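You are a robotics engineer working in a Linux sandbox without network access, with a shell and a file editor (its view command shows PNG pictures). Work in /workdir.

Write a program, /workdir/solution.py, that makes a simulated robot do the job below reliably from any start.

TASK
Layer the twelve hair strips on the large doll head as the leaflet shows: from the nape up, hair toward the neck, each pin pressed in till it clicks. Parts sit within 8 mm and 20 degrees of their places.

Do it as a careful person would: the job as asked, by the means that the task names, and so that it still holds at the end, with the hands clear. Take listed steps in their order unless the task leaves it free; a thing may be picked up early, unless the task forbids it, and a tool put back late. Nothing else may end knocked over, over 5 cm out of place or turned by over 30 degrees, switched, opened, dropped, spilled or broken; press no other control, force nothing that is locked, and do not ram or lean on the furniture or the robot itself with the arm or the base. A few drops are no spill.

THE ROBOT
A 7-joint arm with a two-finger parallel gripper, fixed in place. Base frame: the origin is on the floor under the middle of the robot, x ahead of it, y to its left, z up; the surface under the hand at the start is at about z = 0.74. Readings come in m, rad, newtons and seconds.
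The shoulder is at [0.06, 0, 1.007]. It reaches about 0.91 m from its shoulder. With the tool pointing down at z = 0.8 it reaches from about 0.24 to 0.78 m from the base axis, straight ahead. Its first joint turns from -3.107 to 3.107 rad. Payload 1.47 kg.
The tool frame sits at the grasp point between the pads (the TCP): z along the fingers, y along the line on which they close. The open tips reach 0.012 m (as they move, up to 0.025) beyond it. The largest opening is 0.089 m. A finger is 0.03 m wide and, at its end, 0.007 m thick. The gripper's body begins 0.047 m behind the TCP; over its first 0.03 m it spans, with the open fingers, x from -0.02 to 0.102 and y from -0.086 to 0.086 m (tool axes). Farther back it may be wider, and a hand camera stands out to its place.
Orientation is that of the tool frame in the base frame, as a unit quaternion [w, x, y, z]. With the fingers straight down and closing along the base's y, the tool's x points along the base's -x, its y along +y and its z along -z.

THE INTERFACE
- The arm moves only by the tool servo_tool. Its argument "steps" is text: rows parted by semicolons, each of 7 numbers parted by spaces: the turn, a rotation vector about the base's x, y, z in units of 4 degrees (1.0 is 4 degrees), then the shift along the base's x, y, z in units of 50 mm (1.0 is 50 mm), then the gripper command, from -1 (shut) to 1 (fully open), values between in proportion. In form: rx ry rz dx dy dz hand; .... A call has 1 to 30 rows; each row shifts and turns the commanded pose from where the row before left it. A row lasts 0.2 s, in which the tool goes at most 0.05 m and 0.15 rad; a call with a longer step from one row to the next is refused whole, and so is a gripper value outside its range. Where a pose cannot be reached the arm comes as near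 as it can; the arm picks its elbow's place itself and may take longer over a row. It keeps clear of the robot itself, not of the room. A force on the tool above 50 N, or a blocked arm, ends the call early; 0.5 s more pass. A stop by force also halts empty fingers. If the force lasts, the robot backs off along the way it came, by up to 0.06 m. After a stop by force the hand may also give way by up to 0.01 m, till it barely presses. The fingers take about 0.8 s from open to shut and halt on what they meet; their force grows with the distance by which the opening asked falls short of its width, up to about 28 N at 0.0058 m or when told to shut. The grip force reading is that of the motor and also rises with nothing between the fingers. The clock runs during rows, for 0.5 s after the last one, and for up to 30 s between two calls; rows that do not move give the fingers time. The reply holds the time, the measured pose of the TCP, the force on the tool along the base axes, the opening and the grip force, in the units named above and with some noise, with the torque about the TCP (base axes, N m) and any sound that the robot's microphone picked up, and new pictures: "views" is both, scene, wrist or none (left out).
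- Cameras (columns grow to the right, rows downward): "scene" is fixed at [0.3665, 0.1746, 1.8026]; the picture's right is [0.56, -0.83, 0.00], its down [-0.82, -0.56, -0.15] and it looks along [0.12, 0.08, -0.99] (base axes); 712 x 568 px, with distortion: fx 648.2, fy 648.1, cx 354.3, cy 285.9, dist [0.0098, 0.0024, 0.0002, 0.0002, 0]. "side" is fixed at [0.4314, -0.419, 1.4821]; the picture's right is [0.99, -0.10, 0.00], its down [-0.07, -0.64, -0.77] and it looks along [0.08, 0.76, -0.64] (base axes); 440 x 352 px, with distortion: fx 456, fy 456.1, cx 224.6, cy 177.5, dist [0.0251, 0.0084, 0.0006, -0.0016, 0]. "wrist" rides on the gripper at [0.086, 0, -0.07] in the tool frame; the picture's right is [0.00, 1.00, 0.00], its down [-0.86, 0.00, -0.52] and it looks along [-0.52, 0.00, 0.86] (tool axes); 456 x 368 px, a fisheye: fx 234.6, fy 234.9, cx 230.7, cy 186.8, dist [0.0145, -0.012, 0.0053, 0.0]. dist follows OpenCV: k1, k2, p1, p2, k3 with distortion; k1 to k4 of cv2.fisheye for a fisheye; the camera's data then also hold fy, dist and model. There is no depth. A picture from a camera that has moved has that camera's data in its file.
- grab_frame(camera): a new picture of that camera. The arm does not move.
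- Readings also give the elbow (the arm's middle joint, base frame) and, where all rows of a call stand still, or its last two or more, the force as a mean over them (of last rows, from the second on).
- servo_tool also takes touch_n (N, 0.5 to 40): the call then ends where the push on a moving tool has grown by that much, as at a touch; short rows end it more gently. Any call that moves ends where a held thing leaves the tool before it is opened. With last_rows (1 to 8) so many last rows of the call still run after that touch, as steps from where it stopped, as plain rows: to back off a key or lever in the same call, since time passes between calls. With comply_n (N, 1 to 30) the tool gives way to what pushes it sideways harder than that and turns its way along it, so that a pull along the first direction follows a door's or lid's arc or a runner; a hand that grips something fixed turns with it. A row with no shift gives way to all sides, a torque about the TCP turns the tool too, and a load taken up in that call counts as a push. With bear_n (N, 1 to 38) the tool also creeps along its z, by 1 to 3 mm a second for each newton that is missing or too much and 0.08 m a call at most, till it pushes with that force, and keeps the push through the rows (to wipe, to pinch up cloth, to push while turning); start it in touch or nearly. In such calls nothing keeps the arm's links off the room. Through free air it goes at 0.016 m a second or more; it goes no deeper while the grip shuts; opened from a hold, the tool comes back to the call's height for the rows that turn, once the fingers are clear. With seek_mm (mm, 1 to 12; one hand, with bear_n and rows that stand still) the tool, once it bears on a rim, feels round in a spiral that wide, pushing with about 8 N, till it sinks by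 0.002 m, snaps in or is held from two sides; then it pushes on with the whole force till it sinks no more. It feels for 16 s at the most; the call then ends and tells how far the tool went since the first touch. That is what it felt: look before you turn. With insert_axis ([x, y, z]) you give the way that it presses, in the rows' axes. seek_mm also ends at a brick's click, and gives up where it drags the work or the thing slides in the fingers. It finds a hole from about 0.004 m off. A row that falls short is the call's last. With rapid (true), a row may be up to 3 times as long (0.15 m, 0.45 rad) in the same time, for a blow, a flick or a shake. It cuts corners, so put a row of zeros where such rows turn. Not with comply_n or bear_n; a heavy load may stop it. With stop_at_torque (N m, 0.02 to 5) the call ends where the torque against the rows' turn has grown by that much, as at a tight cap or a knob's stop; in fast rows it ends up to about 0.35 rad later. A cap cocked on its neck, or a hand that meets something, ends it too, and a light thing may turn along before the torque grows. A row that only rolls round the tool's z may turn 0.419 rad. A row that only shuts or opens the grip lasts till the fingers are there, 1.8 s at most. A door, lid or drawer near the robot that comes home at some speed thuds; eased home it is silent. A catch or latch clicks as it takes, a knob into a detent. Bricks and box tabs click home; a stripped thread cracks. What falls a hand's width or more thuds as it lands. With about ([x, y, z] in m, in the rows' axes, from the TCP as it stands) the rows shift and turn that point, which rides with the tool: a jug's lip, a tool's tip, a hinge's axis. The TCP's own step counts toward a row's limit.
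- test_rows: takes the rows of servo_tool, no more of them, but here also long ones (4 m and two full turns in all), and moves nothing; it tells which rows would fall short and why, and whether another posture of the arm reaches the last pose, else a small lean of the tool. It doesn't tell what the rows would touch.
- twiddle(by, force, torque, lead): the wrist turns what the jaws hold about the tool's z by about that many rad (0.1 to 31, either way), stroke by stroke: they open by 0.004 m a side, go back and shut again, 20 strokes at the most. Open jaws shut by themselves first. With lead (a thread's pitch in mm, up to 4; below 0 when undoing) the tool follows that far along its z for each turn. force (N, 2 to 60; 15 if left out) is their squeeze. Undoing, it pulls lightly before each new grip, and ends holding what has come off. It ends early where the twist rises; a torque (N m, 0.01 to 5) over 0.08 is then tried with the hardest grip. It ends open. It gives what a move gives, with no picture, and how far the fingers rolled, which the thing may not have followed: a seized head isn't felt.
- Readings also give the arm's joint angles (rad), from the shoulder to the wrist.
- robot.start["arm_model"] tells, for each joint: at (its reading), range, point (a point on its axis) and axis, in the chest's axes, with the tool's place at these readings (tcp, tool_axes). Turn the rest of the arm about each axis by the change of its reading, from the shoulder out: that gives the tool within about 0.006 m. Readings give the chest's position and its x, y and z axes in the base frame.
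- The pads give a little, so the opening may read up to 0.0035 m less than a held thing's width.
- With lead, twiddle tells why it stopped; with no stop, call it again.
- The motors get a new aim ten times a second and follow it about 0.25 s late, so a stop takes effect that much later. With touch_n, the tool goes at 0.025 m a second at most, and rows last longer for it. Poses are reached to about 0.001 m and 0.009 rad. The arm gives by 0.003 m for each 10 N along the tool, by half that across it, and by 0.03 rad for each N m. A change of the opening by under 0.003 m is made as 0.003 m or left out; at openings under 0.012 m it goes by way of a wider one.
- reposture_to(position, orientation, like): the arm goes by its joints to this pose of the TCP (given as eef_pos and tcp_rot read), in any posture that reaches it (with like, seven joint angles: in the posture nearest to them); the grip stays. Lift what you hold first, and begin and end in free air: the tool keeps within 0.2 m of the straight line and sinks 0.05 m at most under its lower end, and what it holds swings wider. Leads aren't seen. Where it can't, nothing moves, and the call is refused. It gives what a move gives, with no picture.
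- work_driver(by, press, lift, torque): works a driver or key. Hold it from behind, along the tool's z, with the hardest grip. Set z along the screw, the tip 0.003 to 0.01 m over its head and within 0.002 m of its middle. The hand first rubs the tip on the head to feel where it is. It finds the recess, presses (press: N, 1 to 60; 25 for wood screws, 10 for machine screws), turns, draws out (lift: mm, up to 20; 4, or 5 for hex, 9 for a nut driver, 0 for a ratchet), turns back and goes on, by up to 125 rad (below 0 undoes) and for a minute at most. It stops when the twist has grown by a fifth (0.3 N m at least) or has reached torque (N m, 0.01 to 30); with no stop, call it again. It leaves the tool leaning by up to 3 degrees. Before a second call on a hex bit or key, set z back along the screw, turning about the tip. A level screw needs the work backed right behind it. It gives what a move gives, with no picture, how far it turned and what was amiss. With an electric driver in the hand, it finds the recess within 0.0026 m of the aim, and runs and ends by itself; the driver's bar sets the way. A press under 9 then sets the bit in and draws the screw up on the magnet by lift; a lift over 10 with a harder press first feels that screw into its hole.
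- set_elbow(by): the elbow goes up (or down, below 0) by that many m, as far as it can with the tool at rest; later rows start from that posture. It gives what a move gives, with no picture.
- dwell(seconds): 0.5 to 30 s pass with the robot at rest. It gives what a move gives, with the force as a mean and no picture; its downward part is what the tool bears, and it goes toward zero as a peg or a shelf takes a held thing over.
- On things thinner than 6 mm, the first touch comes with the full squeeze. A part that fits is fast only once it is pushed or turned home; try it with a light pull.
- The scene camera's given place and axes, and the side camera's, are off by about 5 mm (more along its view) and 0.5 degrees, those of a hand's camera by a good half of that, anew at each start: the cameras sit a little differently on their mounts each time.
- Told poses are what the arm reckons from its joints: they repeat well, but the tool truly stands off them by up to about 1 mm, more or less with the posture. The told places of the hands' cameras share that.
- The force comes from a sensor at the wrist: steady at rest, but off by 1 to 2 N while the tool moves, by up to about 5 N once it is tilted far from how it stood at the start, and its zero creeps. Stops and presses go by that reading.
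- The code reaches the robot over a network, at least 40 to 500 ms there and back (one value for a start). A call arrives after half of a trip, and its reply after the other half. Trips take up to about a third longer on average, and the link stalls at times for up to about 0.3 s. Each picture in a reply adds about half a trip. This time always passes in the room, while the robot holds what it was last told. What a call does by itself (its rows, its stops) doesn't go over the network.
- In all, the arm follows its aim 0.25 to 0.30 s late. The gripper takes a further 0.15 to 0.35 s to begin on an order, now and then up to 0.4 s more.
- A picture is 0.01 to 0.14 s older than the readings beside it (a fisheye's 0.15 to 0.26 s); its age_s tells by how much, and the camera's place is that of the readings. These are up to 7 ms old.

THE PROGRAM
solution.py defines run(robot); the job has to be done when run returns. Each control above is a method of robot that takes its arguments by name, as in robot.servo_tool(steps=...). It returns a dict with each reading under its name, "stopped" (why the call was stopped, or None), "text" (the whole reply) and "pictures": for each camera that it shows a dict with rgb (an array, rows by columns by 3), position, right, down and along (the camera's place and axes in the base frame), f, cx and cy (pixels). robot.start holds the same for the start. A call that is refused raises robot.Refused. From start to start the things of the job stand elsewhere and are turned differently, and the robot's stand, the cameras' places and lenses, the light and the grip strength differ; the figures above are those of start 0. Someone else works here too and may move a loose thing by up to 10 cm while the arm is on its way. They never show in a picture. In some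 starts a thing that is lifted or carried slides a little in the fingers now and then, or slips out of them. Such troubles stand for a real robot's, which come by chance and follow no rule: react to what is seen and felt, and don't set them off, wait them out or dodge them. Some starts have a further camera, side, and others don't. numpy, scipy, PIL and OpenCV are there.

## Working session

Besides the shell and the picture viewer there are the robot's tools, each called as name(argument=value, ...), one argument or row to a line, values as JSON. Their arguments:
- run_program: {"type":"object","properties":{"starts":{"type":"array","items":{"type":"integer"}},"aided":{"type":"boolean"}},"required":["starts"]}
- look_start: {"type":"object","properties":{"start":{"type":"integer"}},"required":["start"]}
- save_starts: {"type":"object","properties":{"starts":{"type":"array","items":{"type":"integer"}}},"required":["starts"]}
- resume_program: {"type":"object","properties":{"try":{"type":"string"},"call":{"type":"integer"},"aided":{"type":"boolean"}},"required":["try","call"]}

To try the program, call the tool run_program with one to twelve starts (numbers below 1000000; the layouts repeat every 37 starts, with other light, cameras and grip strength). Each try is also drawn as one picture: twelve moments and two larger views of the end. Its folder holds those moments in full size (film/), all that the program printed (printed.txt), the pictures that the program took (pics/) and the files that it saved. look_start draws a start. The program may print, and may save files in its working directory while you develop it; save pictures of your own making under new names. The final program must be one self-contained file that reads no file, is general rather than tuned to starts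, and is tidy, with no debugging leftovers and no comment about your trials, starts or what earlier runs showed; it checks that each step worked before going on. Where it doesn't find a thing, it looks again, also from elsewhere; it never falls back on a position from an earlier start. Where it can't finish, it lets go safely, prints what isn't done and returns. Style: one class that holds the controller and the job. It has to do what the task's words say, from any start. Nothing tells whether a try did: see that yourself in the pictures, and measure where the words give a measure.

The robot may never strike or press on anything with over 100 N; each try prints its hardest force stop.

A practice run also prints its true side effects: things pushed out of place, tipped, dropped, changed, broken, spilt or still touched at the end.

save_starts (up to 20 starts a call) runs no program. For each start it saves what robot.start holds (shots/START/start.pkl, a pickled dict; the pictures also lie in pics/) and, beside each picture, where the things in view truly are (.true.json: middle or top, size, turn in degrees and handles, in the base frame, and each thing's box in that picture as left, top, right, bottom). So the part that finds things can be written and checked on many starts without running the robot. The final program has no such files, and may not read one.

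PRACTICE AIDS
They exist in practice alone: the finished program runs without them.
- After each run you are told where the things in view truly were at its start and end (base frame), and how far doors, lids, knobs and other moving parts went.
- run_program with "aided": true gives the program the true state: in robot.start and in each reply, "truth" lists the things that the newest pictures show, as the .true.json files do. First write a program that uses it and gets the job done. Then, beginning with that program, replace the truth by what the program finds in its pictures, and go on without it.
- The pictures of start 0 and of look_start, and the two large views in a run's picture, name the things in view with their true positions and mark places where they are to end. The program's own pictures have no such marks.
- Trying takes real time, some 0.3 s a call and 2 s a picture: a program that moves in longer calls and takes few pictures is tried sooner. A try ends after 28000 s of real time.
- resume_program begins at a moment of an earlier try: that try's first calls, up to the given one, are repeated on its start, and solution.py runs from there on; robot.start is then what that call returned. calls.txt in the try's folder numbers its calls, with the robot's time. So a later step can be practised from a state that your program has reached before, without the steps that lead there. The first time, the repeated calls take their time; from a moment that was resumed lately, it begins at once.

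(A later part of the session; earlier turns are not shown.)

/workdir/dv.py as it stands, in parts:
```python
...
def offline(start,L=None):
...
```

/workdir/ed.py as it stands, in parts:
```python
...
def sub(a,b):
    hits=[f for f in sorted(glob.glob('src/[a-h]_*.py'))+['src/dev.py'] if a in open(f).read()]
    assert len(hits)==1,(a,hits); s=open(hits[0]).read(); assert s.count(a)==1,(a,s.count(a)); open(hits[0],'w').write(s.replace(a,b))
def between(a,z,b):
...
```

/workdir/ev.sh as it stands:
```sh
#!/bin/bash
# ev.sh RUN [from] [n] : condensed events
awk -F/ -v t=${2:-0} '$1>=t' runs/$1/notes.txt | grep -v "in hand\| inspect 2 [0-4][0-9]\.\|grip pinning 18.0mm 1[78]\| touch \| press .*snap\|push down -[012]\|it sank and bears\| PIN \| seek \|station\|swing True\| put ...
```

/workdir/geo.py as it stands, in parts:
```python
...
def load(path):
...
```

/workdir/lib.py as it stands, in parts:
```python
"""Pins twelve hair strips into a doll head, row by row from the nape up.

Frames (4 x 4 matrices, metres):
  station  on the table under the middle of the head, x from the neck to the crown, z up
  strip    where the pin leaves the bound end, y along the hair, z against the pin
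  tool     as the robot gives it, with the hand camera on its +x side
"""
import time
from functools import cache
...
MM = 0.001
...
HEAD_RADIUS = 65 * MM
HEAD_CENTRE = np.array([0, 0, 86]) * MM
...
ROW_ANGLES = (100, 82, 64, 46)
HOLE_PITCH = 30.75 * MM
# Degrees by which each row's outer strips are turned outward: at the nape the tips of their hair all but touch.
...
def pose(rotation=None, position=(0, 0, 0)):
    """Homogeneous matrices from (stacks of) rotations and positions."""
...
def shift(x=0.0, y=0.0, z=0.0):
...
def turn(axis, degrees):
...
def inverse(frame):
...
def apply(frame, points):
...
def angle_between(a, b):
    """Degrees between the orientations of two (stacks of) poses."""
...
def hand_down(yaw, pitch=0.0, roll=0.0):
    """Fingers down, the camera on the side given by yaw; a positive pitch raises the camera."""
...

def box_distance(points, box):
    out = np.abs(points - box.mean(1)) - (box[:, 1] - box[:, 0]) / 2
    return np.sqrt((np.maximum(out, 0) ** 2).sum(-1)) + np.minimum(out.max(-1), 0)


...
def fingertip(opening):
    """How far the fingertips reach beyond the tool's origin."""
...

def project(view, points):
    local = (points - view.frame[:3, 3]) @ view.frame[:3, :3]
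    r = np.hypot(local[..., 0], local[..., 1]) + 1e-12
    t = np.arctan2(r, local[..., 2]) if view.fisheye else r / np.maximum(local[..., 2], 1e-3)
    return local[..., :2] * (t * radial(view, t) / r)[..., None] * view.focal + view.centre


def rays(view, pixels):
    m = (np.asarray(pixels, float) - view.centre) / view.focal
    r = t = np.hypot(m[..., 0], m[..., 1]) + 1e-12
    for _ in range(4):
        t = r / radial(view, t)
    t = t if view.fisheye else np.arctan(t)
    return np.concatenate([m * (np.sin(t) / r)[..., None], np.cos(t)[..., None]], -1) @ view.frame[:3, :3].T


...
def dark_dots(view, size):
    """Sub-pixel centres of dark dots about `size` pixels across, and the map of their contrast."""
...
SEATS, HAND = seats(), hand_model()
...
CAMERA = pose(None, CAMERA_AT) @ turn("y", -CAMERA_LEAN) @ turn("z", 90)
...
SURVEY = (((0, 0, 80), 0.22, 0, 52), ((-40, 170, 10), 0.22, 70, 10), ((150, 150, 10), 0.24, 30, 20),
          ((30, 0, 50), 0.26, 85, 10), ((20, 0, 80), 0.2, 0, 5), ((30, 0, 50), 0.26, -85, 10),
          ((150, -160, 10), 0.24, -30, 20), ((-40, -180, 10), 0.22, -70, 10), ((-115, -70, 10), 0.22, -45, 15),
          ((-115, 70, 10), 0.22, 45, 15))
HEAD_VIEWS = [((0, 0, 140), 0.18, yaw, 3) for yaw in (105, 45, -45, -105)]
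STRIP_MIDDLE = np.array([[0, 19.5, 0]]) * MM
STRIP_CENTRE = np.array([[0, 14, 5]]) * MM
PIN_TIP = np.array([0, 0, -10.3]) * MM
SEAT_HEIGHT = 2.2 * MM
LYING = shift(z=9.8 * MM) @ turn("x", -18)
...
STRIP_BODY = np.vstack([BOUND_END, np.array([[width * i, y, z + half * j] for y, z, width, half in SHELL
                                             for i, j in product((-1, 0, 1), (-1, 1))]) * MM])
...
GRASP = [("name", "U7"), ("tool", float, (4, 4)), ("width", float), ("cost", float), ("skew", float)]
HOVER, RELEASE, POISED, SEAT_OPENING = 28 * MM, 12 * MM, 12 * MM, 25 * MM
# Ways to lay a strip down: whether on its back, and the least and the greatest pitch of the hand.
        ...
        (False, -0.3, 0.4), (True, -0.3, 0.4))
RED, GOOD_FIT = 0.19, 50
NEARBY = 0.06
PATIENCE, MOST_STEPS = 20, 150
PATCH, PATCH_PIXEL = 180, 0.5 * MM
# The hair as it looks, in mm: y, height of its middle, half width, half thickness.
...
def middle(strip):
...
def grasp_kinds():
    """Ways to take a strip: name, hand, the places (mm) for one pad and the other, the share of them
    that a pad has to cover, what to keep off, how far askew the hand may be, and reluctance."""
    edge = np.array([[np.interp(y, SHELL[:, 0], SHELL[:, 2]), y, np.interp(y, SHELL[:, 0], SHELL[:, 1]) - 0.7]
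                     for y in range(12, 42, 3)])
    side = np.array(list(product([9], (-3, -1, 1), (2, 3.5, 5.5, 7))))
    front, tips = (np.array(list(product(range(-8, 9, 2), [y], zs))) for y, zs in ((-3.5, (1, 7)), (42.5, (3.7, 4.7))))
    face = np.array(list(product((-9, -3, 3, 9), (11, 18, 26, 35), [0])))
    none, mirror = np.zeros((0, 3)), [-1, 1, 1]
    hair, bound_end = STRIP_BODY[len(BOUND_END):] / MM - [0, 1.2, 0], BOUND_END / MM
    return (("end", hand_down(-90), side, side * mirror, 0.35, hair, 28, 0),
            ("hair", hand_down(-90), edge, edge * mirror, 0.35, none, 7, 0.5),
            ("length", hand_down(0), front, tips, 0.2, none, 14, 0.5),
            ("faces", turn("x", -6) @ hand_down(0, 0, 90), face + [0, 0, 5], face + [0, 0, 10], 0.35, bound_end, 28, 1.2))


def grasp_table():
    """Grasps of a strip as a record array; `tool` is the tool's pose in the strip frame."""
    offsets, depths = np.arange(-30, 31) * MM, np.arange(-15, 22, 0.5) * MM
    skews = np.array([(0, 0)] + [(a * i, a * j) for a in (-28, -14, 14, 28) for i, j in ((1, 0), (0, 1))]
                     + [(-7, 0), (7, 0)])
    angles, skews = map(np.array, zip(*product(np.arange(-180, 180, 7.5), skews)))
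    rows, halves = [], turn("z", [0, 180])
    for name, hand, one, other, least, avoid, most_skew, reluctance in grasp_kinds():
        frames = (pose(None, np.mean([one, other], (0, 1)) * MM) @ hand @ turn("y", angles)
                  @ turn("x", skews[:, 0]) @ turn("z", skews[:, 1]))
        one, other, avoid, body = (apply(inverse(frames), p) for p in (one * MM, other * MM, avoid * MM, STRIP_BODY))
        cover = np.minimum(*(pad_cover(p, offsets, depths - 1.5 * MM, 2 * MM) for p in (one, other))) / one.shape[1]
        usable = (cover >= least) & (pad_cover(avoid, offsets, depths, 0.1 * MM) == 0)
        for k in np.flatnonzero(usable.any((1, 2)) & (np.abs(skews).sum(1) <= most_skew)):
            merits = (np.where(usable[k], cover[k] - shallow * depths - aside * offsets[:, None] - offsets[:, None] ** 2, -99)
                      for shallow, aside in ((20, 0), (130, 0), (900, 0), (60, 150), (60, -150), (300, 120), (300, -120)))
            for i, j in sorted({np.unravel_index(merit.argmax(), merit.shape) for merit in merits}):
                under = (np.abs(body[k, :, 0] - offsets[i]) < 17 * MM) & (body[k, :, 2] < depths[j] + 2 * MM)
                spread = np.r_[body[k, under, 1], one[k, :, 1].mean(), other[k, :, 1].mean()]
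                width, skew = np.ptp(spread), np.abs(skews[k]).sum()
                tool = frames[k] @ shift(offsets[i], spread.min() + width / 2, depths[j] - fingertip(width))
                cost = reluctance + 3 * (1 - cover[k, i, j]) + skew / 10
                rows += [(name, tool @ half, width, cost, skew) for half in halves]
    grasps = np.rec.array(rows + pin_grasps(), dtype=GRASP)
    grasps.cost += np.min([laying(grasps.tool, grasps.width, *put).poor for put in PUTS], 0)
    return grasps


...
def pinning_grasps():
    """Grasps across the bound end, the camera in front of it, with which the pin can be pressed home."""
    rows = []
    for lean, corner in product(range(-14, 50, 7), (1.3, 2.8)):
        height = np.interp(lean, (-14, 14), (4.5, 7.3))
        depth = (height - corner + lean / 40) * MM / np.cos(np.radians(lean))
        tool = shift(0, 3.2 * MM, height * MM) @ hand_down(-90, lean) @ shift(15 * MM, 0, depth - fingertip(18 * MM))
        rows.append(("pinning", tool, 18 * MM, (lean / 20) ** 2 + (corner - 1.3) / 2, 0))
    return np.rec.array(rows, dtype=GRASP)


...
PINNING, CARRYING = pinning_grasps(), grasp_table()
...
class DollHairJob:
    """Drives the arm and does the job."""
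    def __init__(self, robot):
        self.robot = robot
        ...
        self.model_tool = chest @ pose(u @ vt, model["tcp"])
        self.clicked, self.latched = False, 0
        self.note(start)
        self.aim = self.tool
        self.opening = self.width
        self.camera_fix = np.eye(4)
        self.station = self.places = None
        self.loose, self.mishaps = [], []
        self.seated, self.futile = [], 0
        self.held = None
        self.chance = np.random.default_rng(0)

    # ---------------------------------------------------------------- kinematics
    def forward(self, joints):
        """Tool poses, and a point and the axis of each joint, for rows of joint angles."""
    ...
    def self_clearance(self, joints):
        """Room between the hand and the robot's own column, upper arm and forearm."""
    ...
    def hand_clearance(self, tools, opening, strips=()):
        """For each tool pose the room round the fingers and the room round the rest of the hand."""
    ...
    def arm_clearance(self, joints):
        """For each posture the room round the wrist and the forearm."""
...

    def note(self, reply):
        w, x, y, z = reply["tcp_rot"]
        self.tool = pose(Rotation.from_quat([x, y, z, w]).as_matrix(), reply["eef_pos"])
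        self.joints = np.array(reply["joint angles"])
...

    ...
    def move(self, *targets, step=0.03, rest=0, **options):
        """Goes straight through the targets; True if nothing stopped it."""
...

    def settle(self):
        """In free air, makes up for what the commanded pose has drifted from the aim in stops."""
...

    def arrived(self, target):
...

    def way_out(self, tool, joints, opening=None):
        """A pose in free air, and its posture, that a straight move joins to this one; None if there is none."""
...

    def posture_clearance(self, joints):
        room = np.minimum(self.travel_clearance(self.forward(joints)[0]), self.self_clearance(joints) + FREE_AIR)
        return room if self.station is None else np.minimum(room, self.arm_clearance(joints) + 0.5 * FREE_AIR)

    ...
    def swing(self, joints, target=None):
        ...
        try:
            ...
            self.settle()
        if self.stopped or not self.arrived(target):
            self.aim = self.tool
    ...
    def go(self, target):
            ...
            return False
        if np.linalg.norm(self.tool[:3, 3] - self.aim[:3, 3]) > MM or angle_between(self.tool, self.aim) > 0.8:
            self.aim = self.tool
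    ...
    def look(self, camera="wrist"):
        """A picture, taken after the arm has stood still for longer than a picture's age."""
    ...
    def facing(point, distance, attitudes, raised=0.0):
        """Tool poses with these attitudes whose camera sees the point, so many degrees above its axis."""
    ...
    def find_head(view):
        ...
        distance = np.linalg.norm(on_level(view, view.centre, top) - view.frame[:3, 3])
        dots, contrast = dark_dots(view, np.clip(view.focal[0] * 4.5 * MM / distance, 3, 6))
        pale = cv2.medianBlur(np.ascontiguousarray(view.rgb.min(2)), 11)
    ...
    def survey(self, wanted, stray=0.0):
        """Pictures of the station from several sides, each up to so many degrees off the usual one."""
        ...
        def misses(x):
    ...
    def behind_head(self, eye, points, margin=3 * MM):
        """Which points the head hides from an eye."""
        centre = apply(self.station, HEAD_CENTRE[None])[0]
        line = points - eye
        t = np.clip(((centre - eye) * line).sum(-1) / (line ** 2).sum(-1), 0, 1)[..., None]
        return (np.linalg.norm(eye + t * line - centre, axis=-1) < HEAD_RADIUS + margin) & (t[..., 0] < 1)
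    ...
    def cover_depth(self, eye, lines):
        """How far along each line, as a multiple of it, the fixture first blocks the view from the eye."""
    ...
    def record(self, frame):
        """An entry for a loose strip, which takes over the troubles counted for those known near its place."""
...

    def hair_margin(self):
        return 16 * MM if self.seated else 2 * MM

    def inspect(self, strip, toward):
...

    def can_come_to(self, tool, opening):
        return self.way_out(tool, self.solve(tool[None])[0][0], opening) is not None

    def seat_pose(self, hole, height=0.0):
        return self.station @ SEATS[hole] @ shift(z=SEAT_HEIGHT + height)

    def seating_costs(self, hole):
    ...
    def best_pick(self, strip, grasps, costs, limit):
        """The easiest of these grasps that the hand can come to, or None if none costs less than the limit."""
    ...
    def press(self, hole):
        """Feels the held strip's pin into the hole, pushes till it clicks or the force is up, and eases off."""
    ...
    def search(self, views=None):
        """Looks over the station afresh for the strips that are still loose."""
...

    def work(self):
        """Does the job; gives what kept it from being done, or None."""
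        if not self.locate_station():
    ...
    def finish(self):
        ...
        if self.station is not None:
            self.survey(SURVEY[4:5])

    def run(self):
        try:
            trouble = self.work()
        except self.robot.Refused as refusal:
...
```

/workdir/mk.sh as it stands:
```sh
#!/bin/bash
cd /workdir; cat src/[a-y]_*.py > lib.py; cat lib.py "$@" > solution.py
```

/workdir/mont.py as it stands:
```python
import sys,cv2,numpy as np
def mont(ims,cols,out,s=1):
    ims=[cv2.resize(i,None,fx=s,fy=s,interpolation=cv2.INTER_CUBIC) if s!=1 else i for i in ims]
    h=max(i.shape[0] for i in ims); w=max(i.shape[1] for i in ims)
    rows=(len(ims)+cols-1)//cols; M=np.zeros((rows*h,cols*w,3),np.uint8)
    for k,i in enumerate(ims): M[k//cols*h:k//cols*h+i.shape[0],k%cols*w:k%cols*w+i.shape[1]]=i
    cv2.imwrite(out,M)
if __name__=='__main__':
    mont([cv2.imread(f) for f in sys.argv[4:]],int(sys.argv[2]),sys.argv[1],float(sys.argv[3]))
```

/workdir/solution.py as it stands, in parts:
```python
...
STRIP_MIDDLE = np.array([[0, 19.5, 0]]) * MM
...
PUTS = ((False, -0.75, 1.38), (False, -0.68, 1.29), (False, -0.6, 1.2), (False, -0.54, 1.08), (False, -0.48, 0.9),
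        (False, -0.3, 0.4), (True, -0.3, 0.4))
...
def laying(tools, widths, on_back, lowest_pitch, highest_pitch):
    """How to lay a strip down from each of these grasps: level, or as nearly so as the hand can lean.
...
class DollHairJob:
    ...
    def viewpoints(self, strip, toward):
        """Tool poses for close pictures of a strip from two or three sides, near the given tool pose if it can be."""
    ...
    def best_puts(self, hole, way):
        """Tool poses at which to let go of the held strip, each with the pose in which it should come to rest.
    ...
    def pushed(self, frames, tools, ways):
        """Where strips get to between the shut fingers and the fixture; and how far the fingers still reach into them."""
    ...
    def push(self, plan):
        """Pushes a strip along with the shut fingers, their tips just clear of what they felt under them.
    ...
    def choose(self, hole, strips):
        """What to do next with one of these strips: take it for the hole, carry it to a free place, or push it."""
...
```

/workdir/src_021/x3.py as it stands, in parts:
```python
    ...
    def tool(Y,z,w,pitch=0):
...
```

```bash
cd /workdir; cat dv.py | head -50; cat > t56.py <<'E'
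from dv import *
L=pickle.load(open('runs/021_start130/log.pkl','rb')); j=offline(19); j.station=L['station']; j.opening=0.014; j.width=0.014
np.set_printoptions(precision=3,suppress=True)
q=np.array([[1.895, 0.799, -0.14, 1.653, -1.012, 1.316, 2.58]])
T,P,A=j.forward(q); print(T[0]); print(P[0]); print(apply(inverse(j.station),P[0])); print('self',j.self_clearance(q),'arm',j.arm_clearance(q),'hand',j.hand_clearance(T,0.014))
print('cam',(T[0]@CAMERA)[:3,3], 'station',j.station[:3,3])
E
./mk.sh; OMP_NUM_THREADS=1 python t56.py; grep -l "was blocked" runs/*/full.txt; grep -h "was blocked" runs/*/full.txt | cut -c1-200
```

```text
import pickle, sys, cv2, numpy as np, json
from lib import *
from mont import mont
np.set_printoptions(precision=4, suppress=True, linewidth=170)
def loadlog(run):
    L=pickle.load(open(f'runs/{run}/log.pkl','rb')); L['views']=[SimpleNamespace(**v) for v in L['views']]
    for v in L['views']:
        if v.fisheye: v.red=redness(v); v.hidden=DollHairJob.hidden(v)
    return L
def offline(start,L=None):
    st=pickle.load(open(f'shots/{start%37}/start.pkl','rb'))
    j=DollHairJob(SimpleNamespace(start=st))
    if L: j.station=L['station']; j.camera_fix=L['fix']
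    return j
def bgr(v,g=1.0): return np.ascontiguousarray((255*(v.rgb[...,::-1]/255.)**g).astype(np.uint8))
def dots(im,px,col=(0,255,0),s=1,r=2):
    for p in np.reshape(px,(-1,2)):
        if np.abs(p).max()<1e4: cv2.circle(im,tuple(np.round(((p+0.5)*s-0.5)*16).astype(int).tolist()),int(r*16),col,1,cv2.LINE_AA,4)
def zoom(v,c,half=0.036,n=300,g=0.7):
    a=unit(np.asarray(c)-v.frame[:3,3]); r=unit(np.cross(a,[0,0,1])); d=np.cross(a,r)
    t=np.linspace(-half,half,n); P=np.asarray(c)+t[None,:,None]*r+t[:,None,None]*d
    uv=project(v,P).astype(np.float32)
    im=cv2.remap(bgr(v,g),uv[...,0],uv[...,1],cv2.INTER_CUBIC)
    def pr(Q):
        q=np.asarray(Q)-v.frame[:3,3]; q=q*(np.linalg.norm(np.asarray(c)-v.frame[:3,3])/(q@a))[...,None]
        return np.stack([q@r,q@d],-1)/half*(n-1)/2+(n-1)/2
    return im,pr
def label(im,t): cv2.putText(im,t,(3,14),0,0.45,(255,0,0),1,cv2.LINE_AA); return im

def overlay(v,frame,balls=None,half=0.034,n=220,g=0.7,centre=None):
    balls=FINE_BALLS if balls is None else balls
    c=apply(frame,STRIP_MIDDLE)[0] if centre is None else centre
    im,pr=zoom(v,c,half,n,g); P=apply(frame,balls[:,:3]); m=np.zeros((n,n),np.uint8); L=np.linalg.norm(c-v.frame[:3,3])
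    for p,q,r in zip(pr(P),P,balls[:,3]): cv2.circle(m,tuple(np.round(p*16).astype(int).tolist()),int(16*r*L/np.linalg.norm(q-v.frame[:3,3])/half*(n-1)/2),1,-1,8,4)
    cv2.drawContours(im,cv2.findContours(m,cv2.RETR_EXTERNAL,cv2.CHAIN_APPROX_NONE)[0],-1,(0,255,0),1)
    a,b=pr(apply(frame,np.array([[0,0,0],[0,0,-10.3]])*MM)); dots(im,[a,b],(255,0,0),r=1.5)
    return im
def describe(frame):
    c=apply(frame,STRIP_MIDDLE)[0]
    return '[%.1f %.1f %.1f] yaw %.1f tilt %.1f'%(*(c*1e3),np.degrees(np.arctan2(frame[1,0],frame[0,0]))+180,np.degrees(np.arccos(frame[2,2])))
def truth(start):
    T=[]
    import glob
    for f in glob.glob(f'shots/{start%37}/pics/*.true.json'):
        for t in json.load(open(f))['things']:
            if 'strip' in t['name'] and not any(np.allclose(t['centre'],u['centre']) for u in T): T.append(t)
    return T
def versus(frame,T):
    c=apply(frame,np.array([[0,19.5,0.5]])*MM)[0]; t=min(T,key=lambda t:np.linalg.norm(c-t['centre']))
    yaw=np.degrees(np.arctan2(frame[1,0],frame[0,0]))+180
[[ 0.426 -0.104  0.899  0.145]
 [-0.173 -0.984 -0.032  0.555]
 [ 0.888 -0.142 -0.437  0.802]
 [ 0.     0.     0.     1.   ]]
[[ 0.06  -0.     1.007]
 [ 0.06  -0.     1.007]
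 [-0.007  0.199  1.211]
 [-0.011  0.235  1.174]
 [-0.053  0.512  0.962]
 [-0.053  0.512  0.962]
 [ 0.011  0.56   0.868]]
[[-0.568 -0.09   0.267]
 [-0.568 -0.09   0.267]
 [-0.474  0.098  0.471]
 [-0.452  0.127  0.434]
 [-0.286  0.352  0.222]
 [-0.286  0.352  0.222]
 [-0.207  0.34   0.128]]
self [0.086] arm [0.159] hand (array([0.024]), array([0.041]))
cam [0.119 0.542 0.909] station [0.397 0.466 0.74 ]
runs/012_start28/full.txt
runs/014_start55/full.txt
runs/021_start130/full.txt
697 1174.8 [0.5412 0.3523 0.7708] [0.  0.3 0. ] 0.0236 stopped in row 2: the arm was blocked (hand on something out
780 1326.7 [0.6812 0.4611 0.7959] [0.39, 1.16, 0.2, 0.94, 0.68, 0.86, -1.93] [-0.14 -0.2  -0.03] 0.0 stopped in row 1: the arm was blocked (forearm on something 
712 1199.9 [0.1442 0.5555 0.8017] [1.9, 0.8, -0.14, 1.65, -1.01, 1.32, 2.58] [ 1.  -1.1  0.1] 0.0139 stopped in row 3: the arm was blocked (arm near the robot's 
```

```bash
cd /workdir; cat > fin.py <<'E'
import glob,re,ast
text=''.join(open(f).read() for f in sorted(glob.glob('src/[a-y]_*.py')))
out=[]
for line in text.splitlines():
    if re.match(r'\s*self\.(report|report_plan)\(',line) or re.match(r'\s*self\.tag = ',line):
        if out[-1].strip()=='else:': out.pop()
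        continue
    out.append(line)
text='\n'.join(out)+'\n\n\ndef run(robot):\n    DollHairJob(robot).run()\n'
ast.parse(text)
assert not re.search(r'report|\.tag\b|self\.reply',text)
open('final.py','w').write(text)
E
python fin.py; wc -l final.py; awk 'length>120{print FILENAME": "FNR": "length}' final.py | wc -l;  awk 'length>125{print FNR": "length}' final.py; python -m pyflakes final.py 2>&1 | head; python - <<'E'
import ast,re
t=open('/workdir/final.py').read(); tree=ast.parse(t)
names=set()
for n in ast.walk(tree):
    if isinstance(n,ast.FunctionDef): names.add(n.name)
    if isinstance(n,ast.Name) and isinstance(n.ctx,ast.Store): names.add(n.id)
    if isinstance(n,ast.Attribute) and isinstance(n.ctx,ast.Store): names.add(n.attr)
    if isinstance(n,(ast.Import,ast.ImportFrom)): names|={a.asname or a.name for a in n.names}
print([n for n in names if len(re.findall(r'\b%s\b'%n,t))<2])
# locals assigned but not read; unused args
for f in ast.walk(tree):
    if isinstance(f,ast.FunctionDef):
        st={n.id for n in ast.walk(f) if isinstance(n,ast.Name) and isinstance(n.ctx,ast.Store)}|{a.arg for a in f.args.args}
        ld={n.id for n in ast.walk(f) if isinstance(n,ast.Name) and isinstance(n.ctx,ast.Load)}
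        if st-ld-{'_'}: print(f.name,st-ld-{'_'})
        if not ast.get_docstring(f): print('nodoc',f.name,end='; ')
E
```

```text
1588 final.py
25
357: 126
403: 127
python3.13: No module named pyflakes
['__init__']
nodoc shift; nodoc turn; nodoc inverse; nodoc apply; nodoc unit; nodoc box_distance; nodoc project; nodoc rays; nodoc middle; nodoc run; nodoc __init__; nodoc note; nodoc set_opening; nodoc arrived; nodoc posture_clearance; nodoc swing_is_clear; nodoc hair_margin; nodoc can_come_to; nodoc seat_pose; nodoc holding; nodoc run; nodoc adopt; nodoc misses; nodoc clear_off; 
```

```bash
cd /workdir; for r in runs/01[456]_* runs/021*; do awk -v r=$r '/ PIN | CARRY | PUSH /{n++} / press .*snap/{if(n>m)m=n;n=0} END{printf "%s:%d ", substr(r,6), m}' $r/notes.txt; done; echo; ./ev.sh 021_start129 700 80; awk 'length>120{print FNR": "$0}' final.py
```

```text
014_start38:7 014_start41:4 014_start45:2 014_start48:10 014_start53:5 014_start55:11 014_start56:4 014_start57:4 014_start61:5 014_start65:6 015_start74:5 015_start76:3 015_start77:5 015_start79:2 015_start80:6 015_start81:8 015_start83:3 015_start86:4 015_start87:3 015_start88:3 015_start89:4 015_start91:12 016_start100:3 016_start103:4 016_start104:4 016_start105:4 016_start106:4 016_start107:3 016_start108:3 016_start109:3 016_start95:5 016_start96:3 016_start97:2 016_start99:3 021_start113:2 021_start116:2 021_start120:3 021_start123:3 021_start124:4 021_start129:11 021_start130:6 021_start131:5 021_start133:3 021_start141:3 021_start142:3 021_start145:5 
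787/474 PUSH at [14, 93, 7] hair 144 tilt 46 hand -28,24 cost -1.1 z2 [105.0, 0.0]
806/483 push down -3.1
811/485 pushed [54.2 -0.8 -0.8] [0.5 0.0 -0.2]
838/502 CARRY at [181, 40, 4] hair 128 tilt 18 hand -18,14 cost 3.4 end skew 14
969/573 PUSH at [54, 80, 4] hair 140 tilt 18 hand -28,24 cost 1.0 z2 [53.0, -14.0]
990/583 pushed [14.9 -2.4 2.1] [0.8 0.3 0.0]
1017/599 PUSH at [182, -87, 7] hair -104 tilt 46 hand -28,-12 cost -5.0 z2 [-87.0, 23.0]
1038/605 push down -3.0
1044/607 pushed [-87.7 23.0 -0.1] [1.5 0.1 0.7]
1063/620 CARRY at [108, -61, 11] hair -113 tilt 173 hand -15,4 cost 10.6 pin
1096/637 put t172
1113/648 CARRY at [-91, 210, 11] hair -0 tilt 173 hand -42,1 cost 5.8 pin
1148/665 put t18
1257/719 PUSH at [62, 78, 4] hair 140 tilt 18 hand -28,12 cost 1.1 z2 [-14.0, -4.0]
1274/725 pushed [-14.3 -3.8 0.2] [1.2 0.1 0.2]
1300/739 PUSH at [55, 73, 4] hair 139 tilt 18 hand -14,14 cost 0.6 z2 [53.0, -14.0]
1319/747 pushed [8.0 -2.1 1.1] [0.7 -0.2 1.6]
1336/755 PUSH at [135, 211, 4] hair -58 tilt 18 hand 42,0 cost -3.0 z2 [-120.0, -0.0]
1357/765 pushed [-9.8 -0.0 -0.9] [0.9 0.3 0.5]
1380/779 PUSH at [58, 73, 4] hair 139 tilt 18 hand -14,27 cost 1.4 z2 [-17.0, 10.0]
1396/785 push down -3.3
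1399/787 pushed [-17.2 9.8 -0.7] [0.9 0.1 0.2]
1415/795 PUSH at [127, 213, 4] hair -62 tilt 18 hand 42,0 cost -2.9 z2 [-116.0, -31.0]
1437/805 pushed [-20.5 -5.9 1.1] [1.1 0.0 0.5]
1463/818 PUSH at [111, 209, 4] hair -64 tilt 18 hand 0,42 cost -3.0 z2 [-120.0, -0.0]
1490/826 pushed [-54.5 0.2 0.6] [1.1 -0.3 0.6]
1513/842 CARRY at [72, 208, 4] hair -61 tilt 18 hand -18,-14 cost 3.5 end skew 14
1639/913 PUSH at [52, 74, 4] hair 140 tilt 18 hand -14,27 cost 1.0 z2 [-17.0, 10.0]
1659/922 push down -3.4
1662/924 pushed [-17.4 9.8 -0.7] [0.7 -0.4 -0.1]
1680/934 PUSH at [43, 76, 4] hair 145 tilt 18 hand -28,24 cost 1.0 z2 [68.0, -18.0]
1702/945 pushed [11.5 -3.5 1.9] [0.5 -0.5 2.4]
1726/958 PUSH at [49, 75, 4] hair 145 tilt 18 hand -28,24 cost 1.4 z2 [-19.0, 5.0]
1749/970 pushed [-19.3 5.4 -0.2] [0.5 0.0 0.2]
1772/980 PUSH at [39, 74, 4] hair 148 tilt 18 hand -14,14 cost 0.8 z2 [58.0, -15.0]
1791/988 pushed [11.6 -3.0 0.8] [-0.6 -1.2 3.6]
1813/1002 PUSH at [47, 72, 4] hair 147 tilt 18 hand -28,24 cost 1.7 z2 [65.0, 0.0]
1836/1013 pushed [12.6 0.3 1.4] [-0.7 -0.3 2.2]
1860/1026 PUSH at [53, 71, 4] hair 147 tilt 18 hand -28,24 cost 1.7 z2 [-19.0, 5.0]
1875/1032 push down -3.1
1878/1034 pushed [-20.1 5.6 -1.3] [0.6 -0.2 0.0]
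1901/1048 PUSH at [37, 72, 4] hair 153 tilt 18 hand -28,12 cost 2.0 z2 [48.0, 13.0]
1921/1056 pushed [8.2 2.9 0.7] [0.0 -0.5 1.4]
1942/1068 PUSH at [40, 72, 4] hair 151 tilt 18 hand -28,24 cost 2.2 z2 [-34.0, 9.0]
1965/1079 push down -3.5
1969/1081 pushed [-34.3 8.9 -0.3] [0.3 -0.2 0.2]
1991/1091 PUSH at [15, 69, 4] hair 160 tilt 17 hand -28,24 cost -1.3 z2 [-111.0, 30.0]
2008/1099 push down -3.3
2016/1101 pushed [-0.1 29.6 0.3] [0.6 -0.6 0.5]
2032/1113 CARRY at [-85, 78, 4] hair -168 tilt 18 hand -25,-12 cost 4.6 end skew 14
2172/1191 review [9, 18, 9, 18, 36, 18, 18, 36, 18, 9, 36, 9] [0, 0, 0, 0, 0, 0, 0, 0, 0, 0, 0, 0]
136:     """Balls that cover the hand: x, y, z and radius in the tool frame, and the share of a finger's travel each makes."""
140:     links = [[x, y, z, radius, share] for x in (-6, 6) for y, z, radius, share in ((29, -61, 17, 1), (35, -76, 16, 0.5))]
248: SHELL = np.array([[5, 6.6, 9.4, 1.4], [10, 7.8, 11, 1.3], [16, 9.3, 12.6, 1.3], [21, 9.2, 13.1, 1.3], [27, 7.8, 13.3, 1.2],
340:             ("faces", turn("x", -6) @ hand_down(0, 0, 90), face + [0, 0, 5], face + [0, 0, 10], 0.35, bound_end, 28, 1.2))
357:             merits = (np.where(usable[k], cover[k] - shallow * depths - aside * offsets[:, None] - offsets[:, None] ** 2, -99)
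358:                       for shallow, aside in ((20, 0), (130, 0), (900, 0), (60, 150), (60, -150), (300, 120), (300, -120)))
403:     poor = fall / (10 * MM) + (short > 0.2) * (2 + (3 + sideways ** 2) * short + 4 * hair_up) + (10.5 if on_back else 9 * risk)
428:     """How far the shut fingers of each tool pose go along its way till they meet each point; infinite if they miss it."""
576:         head = np.linalg.norm(balls - apply(self.station, HEAD_CENTRE[None]), axis=-1) - HEAD_RADIUS - self.hair_margin()
592:         return [s.frame for s in self.loose if s is not but] + [self.station @ SEATS[k] for k in self.seated if k != but]
698:         if not self.stopped and np.linalg.norm((self.tool - target)[:3, 3]) < 0.03 and angle_between(self.tool, target) < 8:
827:         dots = [dark_dots(view, view.focal[0] * 4.5 * MM / np.linalg.norm(top - view.frame[:3, 3]))[0] for view in views]
888:                 depth = np.where((inside > 0) & (nearest > 0), np.minimum(depth, nearest - np.sqrt(np.abs(inside))), depth)
940:         weights = np.broadcast_to(np.r_[20, np.full(len(STRIP_BODY) - 1, 8), 20, 12], misses.shape) * (misses > -0.3 * MM)
988:         """The strips that lie round the head, or near one point, besides the known ones: pose and misfit, best first."""
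1043:         tools = np.concatenate([self.facing(centre, distance, hand_down(yaw, pitch), raised) for distance, raised in ranges])
1049:         blocked = [np.mean((self.cover_depth(eye, points - eye) < 0.95) | self.behind_head(eye, points, self.hair_margin()))
1051:         costs = (np.linalg.norm(eyes - centre, axis=1) / 0.03 + 8 * np.array(blocked) + np.maximum(0.03 - room, 0) / 0.015
1084:                     self.loose = far + [strip] + [self.record(other) for other, poor in found[1:] if poor < 6 * GOOD_FIT]
1138:         stages = [(seated, 18 * MM), (seated, SEAT_OPENING), (seated @ shift(z=-HOVER), SEAT_OPENING), (poised, 18 * MM)]
1175:                     best = SimpleNamespace(strip=strip, start=tools[some[k]], grasp=grasps[some[k]], opening=openings[k],
1248:         costs = (np.hypot(pitch, roll)[which] / 40) ** 2 + 0.6 * (side % 180 == 0) + 0.3 * (level > 2) + np.abs(offset) / 40
1259:         """Where strips get to between the shut fingers and the fixture; and how far the fingers still reach into them."""
1322:             if self.move(target, step=step, rest=1, touch_n=3.5) or np.linalg.norm((self.tool - target)[:3, 3]) < 1.5 * MM:
1496:             plan = self.best_pick(strip, CARRYING, CARRYING.cost, least + 5 + strip.pushes) if strip.failures < 3 else None
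```

```bash
cd /workdir; cat > /tmp/e.py <<'E'
import sys; sys.path.insert(0,'/workdir')
from ed import *
sub('''"""Pins twelve hair strips into a doll head, row by row from the nape up.

''','''"""Pins twelve hair strips into a doll head, row by row from the nape up.

The head is found by the pattern of its holes, which also calibrates the hand camera. Each loose strip is found by
its red outline in several pictures and measured again from close by. One that can be taken across its bound end goes
straight to the next hole; any other is first carried, turned over or pushed to where it can be. A pin counts as
home once it has clicked and no pop has followed.

''')
sub('PATIENCE, MOST_STEPS = 20, 150','# Steps that may pass without a strip being pinned, and steps in all.\nPATIENCE, MOST_STEPS = 35, 150')
sub('''    """Balls that cover the hand: x, y, z and radius in the tool frame, and the share of a finger's travel each makes."""''',
    '''    """Balls that cover the hand: x, y, z and radius in the tool frame, and each one's share of a finger's travel."""''')
sub('''    links = [[x, y, z, radius, share] for x in (-6, 6) for y, z, radius, share in ((29, -61, 17, 1), (35, -76, 16, 0.5))]
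    links += [[0, 14, -47, 17, 1]]''','''    links = [[x, *ball] for x in (-6, 6) for ball in ((29, -61, 17, 1), (35, -76, 16, 0.5))] + [[0, 14, -47, 17, 1]]''')
sub('''[21, 9.2, 13.1, 1.3], [27, 7.8, 13.3, 1.2],
                  [33, 6.1''','''[21, 9.2, 13.1, 1.3],
                  [27, 7.8, 13.3, 1.2], [33, 6.1''')
sub('''    none, mirror = np.zeros((0, 3)), [-1, 1, 1]
''','''    none, mirror, from_the_side = np.zeros((0, 3)), [-1, 1, 1], turn("x", -6) @ hand_down(0, 0, 90)
''')
sub('''("faces", turn("x", -6) @ hand_down(0, 0, 90), face''','''("faces", from_the_side, face''')
sub('''            merits = (np.where(usable[k], cover[k] - shallow * depths - aside * offsets[:, None] - offsets[:, None] ** 2, -99)
                      for shallow, aside in ((20, 0), (130, 0), (900, 0), (60, 150), (60, -150), (300, 120), (300, -120)))
''','''            merits = (np.where(usable[k], cover[k] - shallow * depths - (aside + offsets[:, None]) * offsets[:, None], -9)
                      for shallow, aside in tastes)
'''.replace("(np.where(usable[k], cover[k] - shallow * depths - (aside + offsets[:, None]) * offsets[:, None], -9)","(np.where(usable[k], cover[k] - shallow * depths - (aside * offsets + offsets ** 2)[:, None], -99)"))
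sub('''    rows, halves = [], turn("z", [0, 180])
''','''    # How much a shallow grasp is preferred, and one that lies to a side of the pads' middle.
    tastes = (20, 0), (130, 0), (900, 0), (60, 150), (60, -150), (300, 120), (300, -120)
    rows, halves = [], turn("z", [0, 180])
''')
sub('''    poor = fall / (10 * MM) + (short > 0.2) * (2 + (3 + sideways ** 2) * short + 4 * hair_up) + (10.5 if on_back else 9 * risk)
''','''    toppling = (short > 0.2) * (2 + (3 + sideways ** 2) * short + 4 * hair_up)
    poor = fall / (10 * MM) + toppling + (10.5 if on_back else 9 * risk)
''')
sub('''"""How far the shut fingers of each tool pose go along its way till they meet each point; infinite if they miss it."""''',
    '''"""How far the shut fingers of each tool pose go along its way till they meet each point; infinite for a miss."""''')
sub('''        head = np.linalg.norm(balls - apply(self.station, HEAD_CENTRE[None]), axis=-1) - HEAD_RADIUS - self.hair_margin()
''','''        centre = apply(self.station, HEAD_CENTRE[None])
        head = np.linalg.norm(balls - centre, axis=-1) - HEAD_RADIUS - self.hair_margin()
''')
sub('''        return [s.frame for s in self.loose if s is not but] + [self.station @ SEATS[k] for k in self.seated if k != but]''',
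'''        return ([strip.frame for strip in self.loose if strip is not but]
                + [self.station @ SEATS[hole] for hole in self.seated if hole != but])''')
between('''    def settle(self):''','''    def way_out(''','''    def is_at(self, target, distance=3 * MM, degrees=1.5):
        """Whether the tool stands that near to a pose."""
        return np.linalg.norm((self.tool - target)[:3, 3]) < distance and angle_between(self.tool, target) < degrees

    def settle(self):
        """In free air, makes up for what the commanded pose has drifted from the aim in stops."""
        target = self.aim
        for _ in range(2):
            if not self.is_at(target, 0.6 * MM, 0.6):
                self.aim = self.tool
                self.move(target, rest=1)

''')
sub('''        if not self.stopped and np.linalg.norm((self.tool - target)[:3, 3]) < 0.03 and angle_between(self.tool, target) < 8:''','''        if not self.stopped and self.is_at(target, 0.03, 8):''')
sub('''        if np.linalg.norm(self.tool[:3, 3] - self.aim[:3, 3]) > MM or angle_between(self.tool, self.aim) > 0.8:''','''        if not self.is_at(self.aim, MM, 0.8):''')
import glob
for f in glob.glob('src/[a-h]_*.py'):
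    s=open(f).read(); open(f,'w').write(s.replace('self.arrived(','self.is_at('))
sub('''            if self.move(target, step=step, rest=1, touch_n=3.5) or np.linalg.norm((self.tool - target)[:3, 3]) < 1.5 * MM:''',
    '''            if self.move(target, step=step, rest=1, touch_n=3.5) or self.is_at(target, 1.5 * MM, 5):''')
sub('''        dots = [dark_dots(view, view.focal[0] * 4.5 * MM / np.linalg.norm(top - view.frame[:3, 3]))[0] for view in views]''',
    '''        dots = [dark_dots(view, view.focal[0] * HOLE_WIDTH / np.linalg.norm(top - view.frame[:3, 3]))[0]
                for view in views]''')
sub('np.clip(view.focal[0] * 4.5 * MM / distance, 3, 6)','np.clip(view.focal[0] * HOLE_WIDTH / distance, 3, 6)')
sub('HOLE_PITCH = 30.75 * MM','HOLE_PITCH, HOLE_WIDTH = 30.75 * MM, 4.5 * MM')
sub('''                depth = np.where((inside > 0) & (nearest > 0), np.minimum(depth, nearest - np.sqrt(np.abs(inside))), depth)''',
'''                enter = nearest - np.sqrt(np.abs(inside))
                depth = np.where((inside > 0) & (nearest > 0), np.minimum(depth, enter), depth)''')
sub('''        weights = np.broadcast_to(np.r_[20, np.full(len(STRIP_BODY) - 1, 8), 20, 12], misses.shape) * (misses > -0.3 * MM)''',
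    '''        weights = np.r_[20, np.full(len(STRIP_BODY) - 1, 8), 20, 12] * (misses > -0.3 * MM)''')
sub('''"""The strips that lie round the head, or near one point, besides the known ones: pose and misfit, best first."""''',
    '''"""The strips round the head, or near one point, besides the known ones: pose and misfit, best first."""''')
sub('''        tools = np.concatenate([self.facing(centre, distance, hand_down(yaw, pitch), raised) for distance, raised in ranges])''',
'''        tools = np.concatenate([self.facing(centre, distance, hand_down(yaw, pitch), raised)
                                for distance, raised in ranges])''')
sub('''        blocked = [np.mean((self.cover_depth(eye, points - eye) < 0.95) | self.behind_head(eye, points, self.hair_margin()))
                   for eye in eyes]
        costs = (np.linalg.norm(eyes - centre, axis=1) / 0.03 + 8 * np.array(blocked) + np.maximum(0.03 - room, 0) / 0.015
''','''        blocked = np.array([np.mean((self.cover_depth(eye, points - eye) < 0.95)
                                    | self.behind_head(eye, points, self.hair_margin())) for eye in eyes])
        costs = (np.linalg.norm(eyes - centre, axis=1) / 0.03 + 8 * blocked + np.maximum(0.03 - room, 0) / 0.015
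''')
sub('''                    self.loose = far + [strip] + [self.record(other) for other, poor in found[1:] if poor < 6 * GOOD_FIT]''',
'''                    beside = [self.record(other) for other, poor in found[1:] if poor < 6 * GOOD_FIT]
                    self.loose = far + [strip] + beside''')
sub('''        stages = [(seated, 18 * MM), (seated, SEAT_OPENING), (seated @ shift(z=-HOVER), SEAT_OPENING), (poised, 18 * MM)]''',
'''        stages = [(seated, END_WIDTH), (seated, SEAT_OPENING), (seated @ shift(z=-HOVER), SEAT_OPENING),
                  (poised, END_WIDTH)]''')
sub('SEAT_HEIGHT = 2.2 * MM','END_WIDTH, SEAT_HEIGHT = 18 * MM, 2.2 * MM')
sub('''depth - fingertip(18 * MM))
        rows.append(("pinning", tool, 18 * MM,''','''depth - fingertip(END_WIDTH))
        rows.append(("pinning", tool, END_WIDTH,''')
sub('''grasp=grasps[some[k]], opening=openings[k],
                                           cost=totals[k])''','''grasp=grasps[some[k]],
                                           opening=openings[k], cost=totals[k])''')
sub('''        costs = (np.hypot(pitch, roll)[which] / 40) ** 2 + 0.6 * (side % 180 == 0) + 0.3 * (level > 2) + np.abs(offset) / 40
''','''        costs = ((np.hypot(pitch, roll)[which] / 40) ** 2 + 0.6 * (side % 180 == 0) + 0.3 * (level > 2)
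                 + np.abs(offset) / 40)
''')
sub('''"""Where strips get to between the shut fingers and the fixture; and how far the fingers still reach into them."""''',
    '''"""Where strips get to between the shut fingers and the fixture, and how far the fingers reach into them."""''')
sub('''            plan = self.best_pick(strip, CARRYING, CARRYING.cost, least + 5 + strip.pushes) if strip.failures < 3 else None
''','''            limit = least + 5 + strip.pushes
            plan = self.best_pick(strip, CARRYING, CARRYING.cost, limit) if strip.failures < 3 else None
''')
# docstrings and comments
sub('''def project(view, points):
''','''def project(view, points):
    """The pixels that show these points."""
''')
sub('''def rays(view, pixels):
''','''def rays(view, pixels):
    """The directions in which these pixels look."""
''')
sub('''def box_distance(points, box):
''','''def box_distance(points, box):
    """Distance from points to a box given by its ranges; below zero inside it."""
''')
sub('''    def note(self, reply):
        w, x''','''    def note(self, reply):
        """Takes in the readings and the sounds of a reply: a pin snaps as it latches and pops as it comes loose."""
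        w, x''')
sub('''    def posture_clearance(self, joints):
''','''    def posture_clearance(self, joints):
        """The least room in each posture, with allowances for the arm and for the robot's own body."""
''')
sub('''    def hair_margin(self):
''','''    def hair_margin(self):
        """How far what is on the head may stand out from it."""
''')
sub('''    def can_come_to(self, tool, opening):
''','''    def can_come_to(self, tool, opening):
        """Whether a straight move from free air leads to this pose."""
''')
sub('''    def seat_pose(self, hole, height=0.0):
''','''    def seat_pose(self, hole, height=0.0):
        """The pose of a strip that sits in this hole, or so far above it."""
''')
sub('''HEAD_VIEWS = [((0, 0, 140), 0.18, yaw, 3) for yaw in (105, 45, -45, -105)]
''','''HEAD_VIEWS = [((0, 0, 140), 0.18, yaw, 3) for yaw in (105, 45, -45, -105)]
LAST_VIEW = [((20, 0, 80), 0.33, 0, 20)]

# The strip: its middle, its centre of mass, the poses in which it lies on a level table, and its shape.
''')
sub('self.survey(SURVEY[4:5])','self.survey(LAST_VIEW)')
sub('''RED, GOOD_FIT = 0.19, 50
NEARBY = 0.06
''','''# The least redness of a strip, the misfit of a well seen one, and how near strips have to be to get mixed up.
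RED, GOOD_FIT, NEARBY = 0.19, 50, 0.06
''')
sub('''PATCH, PATCH_PIXEL = 180''','''# The square cut from a picture round a strip: its pixels a side, and their size at the strip.
PATCH, PATCH_PIXEL = 180''')
sub('''HOVER, RELEASE, POISED, SEAT_OPENING = 28 * MM, 12 * MM, 12 * MM, 25 * MM''','''# From how far the hand comes at a strip, and how high a strip is held over its hole before the press.
HOVER, POISED = 28 * MM, 12 * MM
# By how much the fingers part to let go on the table, and how wide they open on the head.
RELEASE, SEAT_OPENING = 12 * MM, 25 * MM''')
sub('''        self.clicked, self.latched = False, 0
        self.note(start)
        self.aim = self.tool
        self.opening = self.width
        self.camera_fix = np.eye(4)
        self.station = self.places = None
        self.loose, self.mishaps = [], []
        self.seated, self.futile = [], 0
        self.held = None
''','''        self.clicked, self.latched = False, 0
        self.note(start)
        self.aim, self.opening = self.tool, self.width    # as commanded; tool and width are as measured
        self.camera_fix = np.eye(4)                       # the hand camera's mounting error
        self.station = self.places = None
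        self.loose = []                                   # the strips that are known to lie about
        self.seated = []                                  # the filled holes, in the order of their filling
        self.held = None                                  # the held strip's pose in the tool frame
        self.mishaps = []                                 # tool poses from which a pick or a push has failed
        self.futile = 0                                   # steps since a strip went on or off the head
''')
sub('''    def run(self):
        try:''','''    def run(self):
        """Does the job, leaves the hand empty and clear, and tells how it ended."""
        try:''')
sub('''    def work(self):
        """Does the job; gives what kept it from being done, or None."""''','''    def work(self):
        """Finds the head and the strips and pins them; gives what kept it from being done, or None."""''')
E
cp lib.py /tmp/lib_old.py; python /tmp/e.py && ./mk.sh && python fin.py && awk 'length>120{print FNR": "$0}' final.py; cat > t57.py <<'E'
import sys; sys.path.insert(0,'/tmp')
import lib_old, final, pickle, numpy as np
from types import SimpleNamespace
for n in ('CARRYING','PINNING','TURNING'):
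    a,b=getattr(lib_old,n),getattr(final,n); print(n,len(a),len(b),len(a)==len(b) and (np.allclose(a.tool,b.tool),np.allclose(a.cost,b.cost)))
print(np.allclose(lib_old.HAND,final.HAND))
from final import *
lay=pickle.load(open('lay.pkl','rb')); bad=[]
for s in range(37):
    j=DollHairJob(SimpleNamespace(start=pickle.load(open(f'shots/{s}/start.pkl','rb')))); j.station=lay[s]['station']; j.seated=list(range(12)); j.opening=j.width=0
    got=[]; j.go=lambda t:got.append(t) or True; j.look=lambda:None; j.set_opening=lambda o:None
    j.survey(LAST_VIEW); n=len(got); j.survey(HEAD_VIEWS)
    print(s,n,len(got)-n,(apply(inverse(j.station),got[0][None,:3,3])[0]*1e3).round().astype(int).tolist(),end='; ')
E
OMP_NUM_THREADS=1 python t57.py
```

```text
CARRYING 13810 13810 (True, True)
PINNING 20 20 (True, True)
TURNING 1 1 (True, True)
True
0 1 4 [-19, 0, 314]; 1 1 4 [-19, 0, 314]; 2 1 4 [-19, 0, 314]; 3 1 4 [-19, 0, 314]; 4 1 4 [-19, 0, 314]; 5 1 4 [-19, 0, 314]; 6 1 4 [-19, 0, 314]; 7 1 4 [-19, 0, 314]; 8 1 4 [-19, 0, 314]; 9 1 4 [-19, 0, 314]; 10 1 4 [-19, 0, 314]; 11 1 4 [-19, 0, 314]; 12 1 4 [-19, 0, 314]; 13 1 4 [-19, 0, 314]; 14 1 4 [-19, 0, 314]; 15 1 4 [-19, 0, 314]; 16 1 4 [-19, 0, 314]; 17 1 4 [-19, 0, 314]; 18 1 4 [-19, 0, 314]; 19 1 4 [-19, 0, 314]; 20 1 4 [-19, 0, 314]; 21 1 4 [-19, 0, 314]; 22 1 4 [-19, 0, 314]; 23 1 4 [-19, 0, 314]; 24 1 4 [-19, 0, 314]; 25 1 4 [-19, 0, 314]; 26 1 4 [-19, 0, 314]; 27 1 4 [-19, 0, 314]; 28 1 4 [-19, 0, 314]; 29 1 4 [-19, 0, 314]; 30 1 4 [-19, 0, 314]; 31 1 4 [-19, 0, 314]; 32 1 4 [-19, 0, 314]; 33 1 4 [-19, 0, 314]; 34 1 4 [-19, 0, 314]; 35 1 4 [-19, 0, 314]; 36 1 4 [-19, 0, 314]; 
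```

```bash
cd /workdir; cat > t58.py <<'E'
from dv import *
import time, traceback
lay=pickle.load(open('lay.pkl','rb'))
def sim(s,frames,most=45):
    j=offline(s); j.report=lambda *a:None; j.station=lay[s]['station']; j.loose=[SimpleNamespace(frame=f,failures=0,pushes=0,measured=False) for f in frames]; out=[]
    j.seated=list(range(12-len(frames)))
    w=lambda f:'%d,%d'%tuple(apply(inverse(j.station)@f,STRIP_MIDDLE)[0,:2]*1e3)
    for n in range(most):
        k=len(j.seated)
        if k==12: return True,out
        p=j.choose(k,j.loose)
        if p is None: out.append('NONE '+' '.join('%s r%.0f t%.0f'%(w(x.frame),1e3*np.linalg.norm(middle(x.frame)[:2]-[0.06,0]),np.degrees(np.arccos(x.frame[2,2]))) for x in j.loose)); break
        st=p.strip; tilt=np.degrees(np.arccos(st.frame[2,2]))
        if len(list(islice(j.viewpoints(st,p.start),2)))<2: out.append('NOVIEW')
        if p.grasp is None:
            f=st.frame[None]; way=(p.end-p.start)[:3,3]; L=np.linalg.norm(way)
            for d in np.arange(1,L/0.005+0.5)*0.005: e=(pose(None,way/L*d)@p.start)[None]; f=j.pushed(f,e,way[None]/L)[0]
            out.append('push(%s>%s)'%(w(st.frame),w(f[0]))); st.frame=f[0]; st.pushes+=1; continue
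        j.loose=[x for x in j.loose if x is not st]
        if p.grasp.name=='pinning': j.seated.append(k); out.append('%d'%k); continue
        j.held=inverse(p.grasp.tool); j.width=p.grasp.width; W=min((laying(p.grasp.tool[None],np.array([j.width]),*q) for q in PUTS),key=lambda w:w.poor[0]); T=j.best_puts(k,W)
        if not len(T): out.append('NOPUT'); break
        j.held=None
        j.loose.append(SimpleNamespace(frame=T[0][1],failures=0,pushes=0,measured=False))
        out.append('[%.0f %s c%.0f]'%(tilt,p.grasp.name,p.grasp.cost))
    return False,out
if __name__=='__main__':
    rng=np.random.default_rng(int(sys.argv[1]))
    for _ in range(int(sys.argv[2])):
        s,t=rng.integers(0,37,2)
        frames=[lay[s]['station']@inverse(lay[t]['station'])@f for f in lay[t]['strips']]
        try: ok,out=sim(s,frames)
        except Exception: ok,out=False,[traceback.format_exc()]
        print('OK ' if ok else 'BAD',s,t,' '.join(out),flush=True)
E
(OMP_NUM_THREADS=1 nohup nice python t58.py 1 60 > fz1.txt 2>&1 &); cp final.py solution.py; cp final.py final_022.py; rm -rf src_022; cp -r src src_022; python - <<'E'
import pickle,numpy as np
lay=pickle.load(open('/workdir/lay.pkl','rb'))
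for s in range(37):
    S=lay[s]['station']; r=[np.linalg.norm(f[:2,3]-[0.06,0]) for f in lay[s]['strips']]
    print(s,S[:2,3].round(2),round(np.degrees(np.arctan2(S[1,0],S[0,0]))),'%.2f-%.2f'%(min(r),max(r)),end=' | ')
print()
print([(s,s%37) for s in (148,149,151,152,154,155,156,158,159,162,163,164)])
E
```

```text
0 [0.5  0.29] 45 0.40-0.77 | 1 [0.43 0.36] 45 0.40-0.71 | 2 [0.25 0.46] 90 0.34-0.68 | 3 [0.5  0.36] 45 0.43-0.77 | 4 [0.4  0.32] 45 0.32-0.67 | 5 [ 0.41 -0.2 ] 0 0.23-0.65 | 6 [0.54 0.25] 45 0.38-0.71 | 7 [0.47 0.25] 45 0.34-0.69 | 8 [ 0.22 -0.36] -45 0.31-0.60 | 9 [0.5  0.22] 45 0.32-0.71 | 10 [0.5  0.22] 45 0.32-0.73 | 11 [0.45 0.41] 90 0.43-0.82 | 12 [0.54 0.18] 45 0.33-0.77 | 13 [0.56 0.1 ] 0 0.39-0.67 | 14 [0.47 0.25] 45 0.36-0.72 | 15 [0.47 0.25] 45 0.37-0.71 | 16 [0.47 0.32] 45 0.43-0.77 | 17 [0.54 0.18] 45 0.37-0.73 | 18 [0.61 0.25] 0 0.42-0.83 | 19 [0.4  0.46] 45 0.50-0.83 | 20 [0.33 0.32] 45 0.32-0.62 | 21 [ 0.61 -0.2 ] 0 0.44-0.84 | 22 [0.36 0.29] 45 0.34-0.64 | 23 [0.57 0.22] 45 0.43-0.74 | 24 [0.4  0.47] 45 0.46-0.79 | 25 [0.47 0.32] 45 0.39-0.73 | 26 [0.56 0.1 ] 0 0.39-0.71 | 27 [0.3  0.46] 90 0.42-0.70 | 28 [0.47 0.25] 45 0.35-0.70 | 29 [0.35 0.41] 90 0.33-0.71 | 30 [0.5  0.29] 45 0.39-0.71 | 31 [0.33 0.47] 45 0.41-0.76 | 32 [0.47 0.39] 45 0.44-0.75 | 33 [0.33 0.46] 45 0.41-0.73 | 34 [ 0.46 -0.15] 0 0.27-0.57 | 35 [0.5  0.15] 45 0.34-0.69 | 36 [0.43 0.29] 45 0.35-0.67 | 
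[(148, 0), (149, 1), (151, 3), (152, 4), (154, 6), (155, 7), (156, 8), (158, 10), (159, 11), (162, 14), (163, 15), (164, 16)]
```

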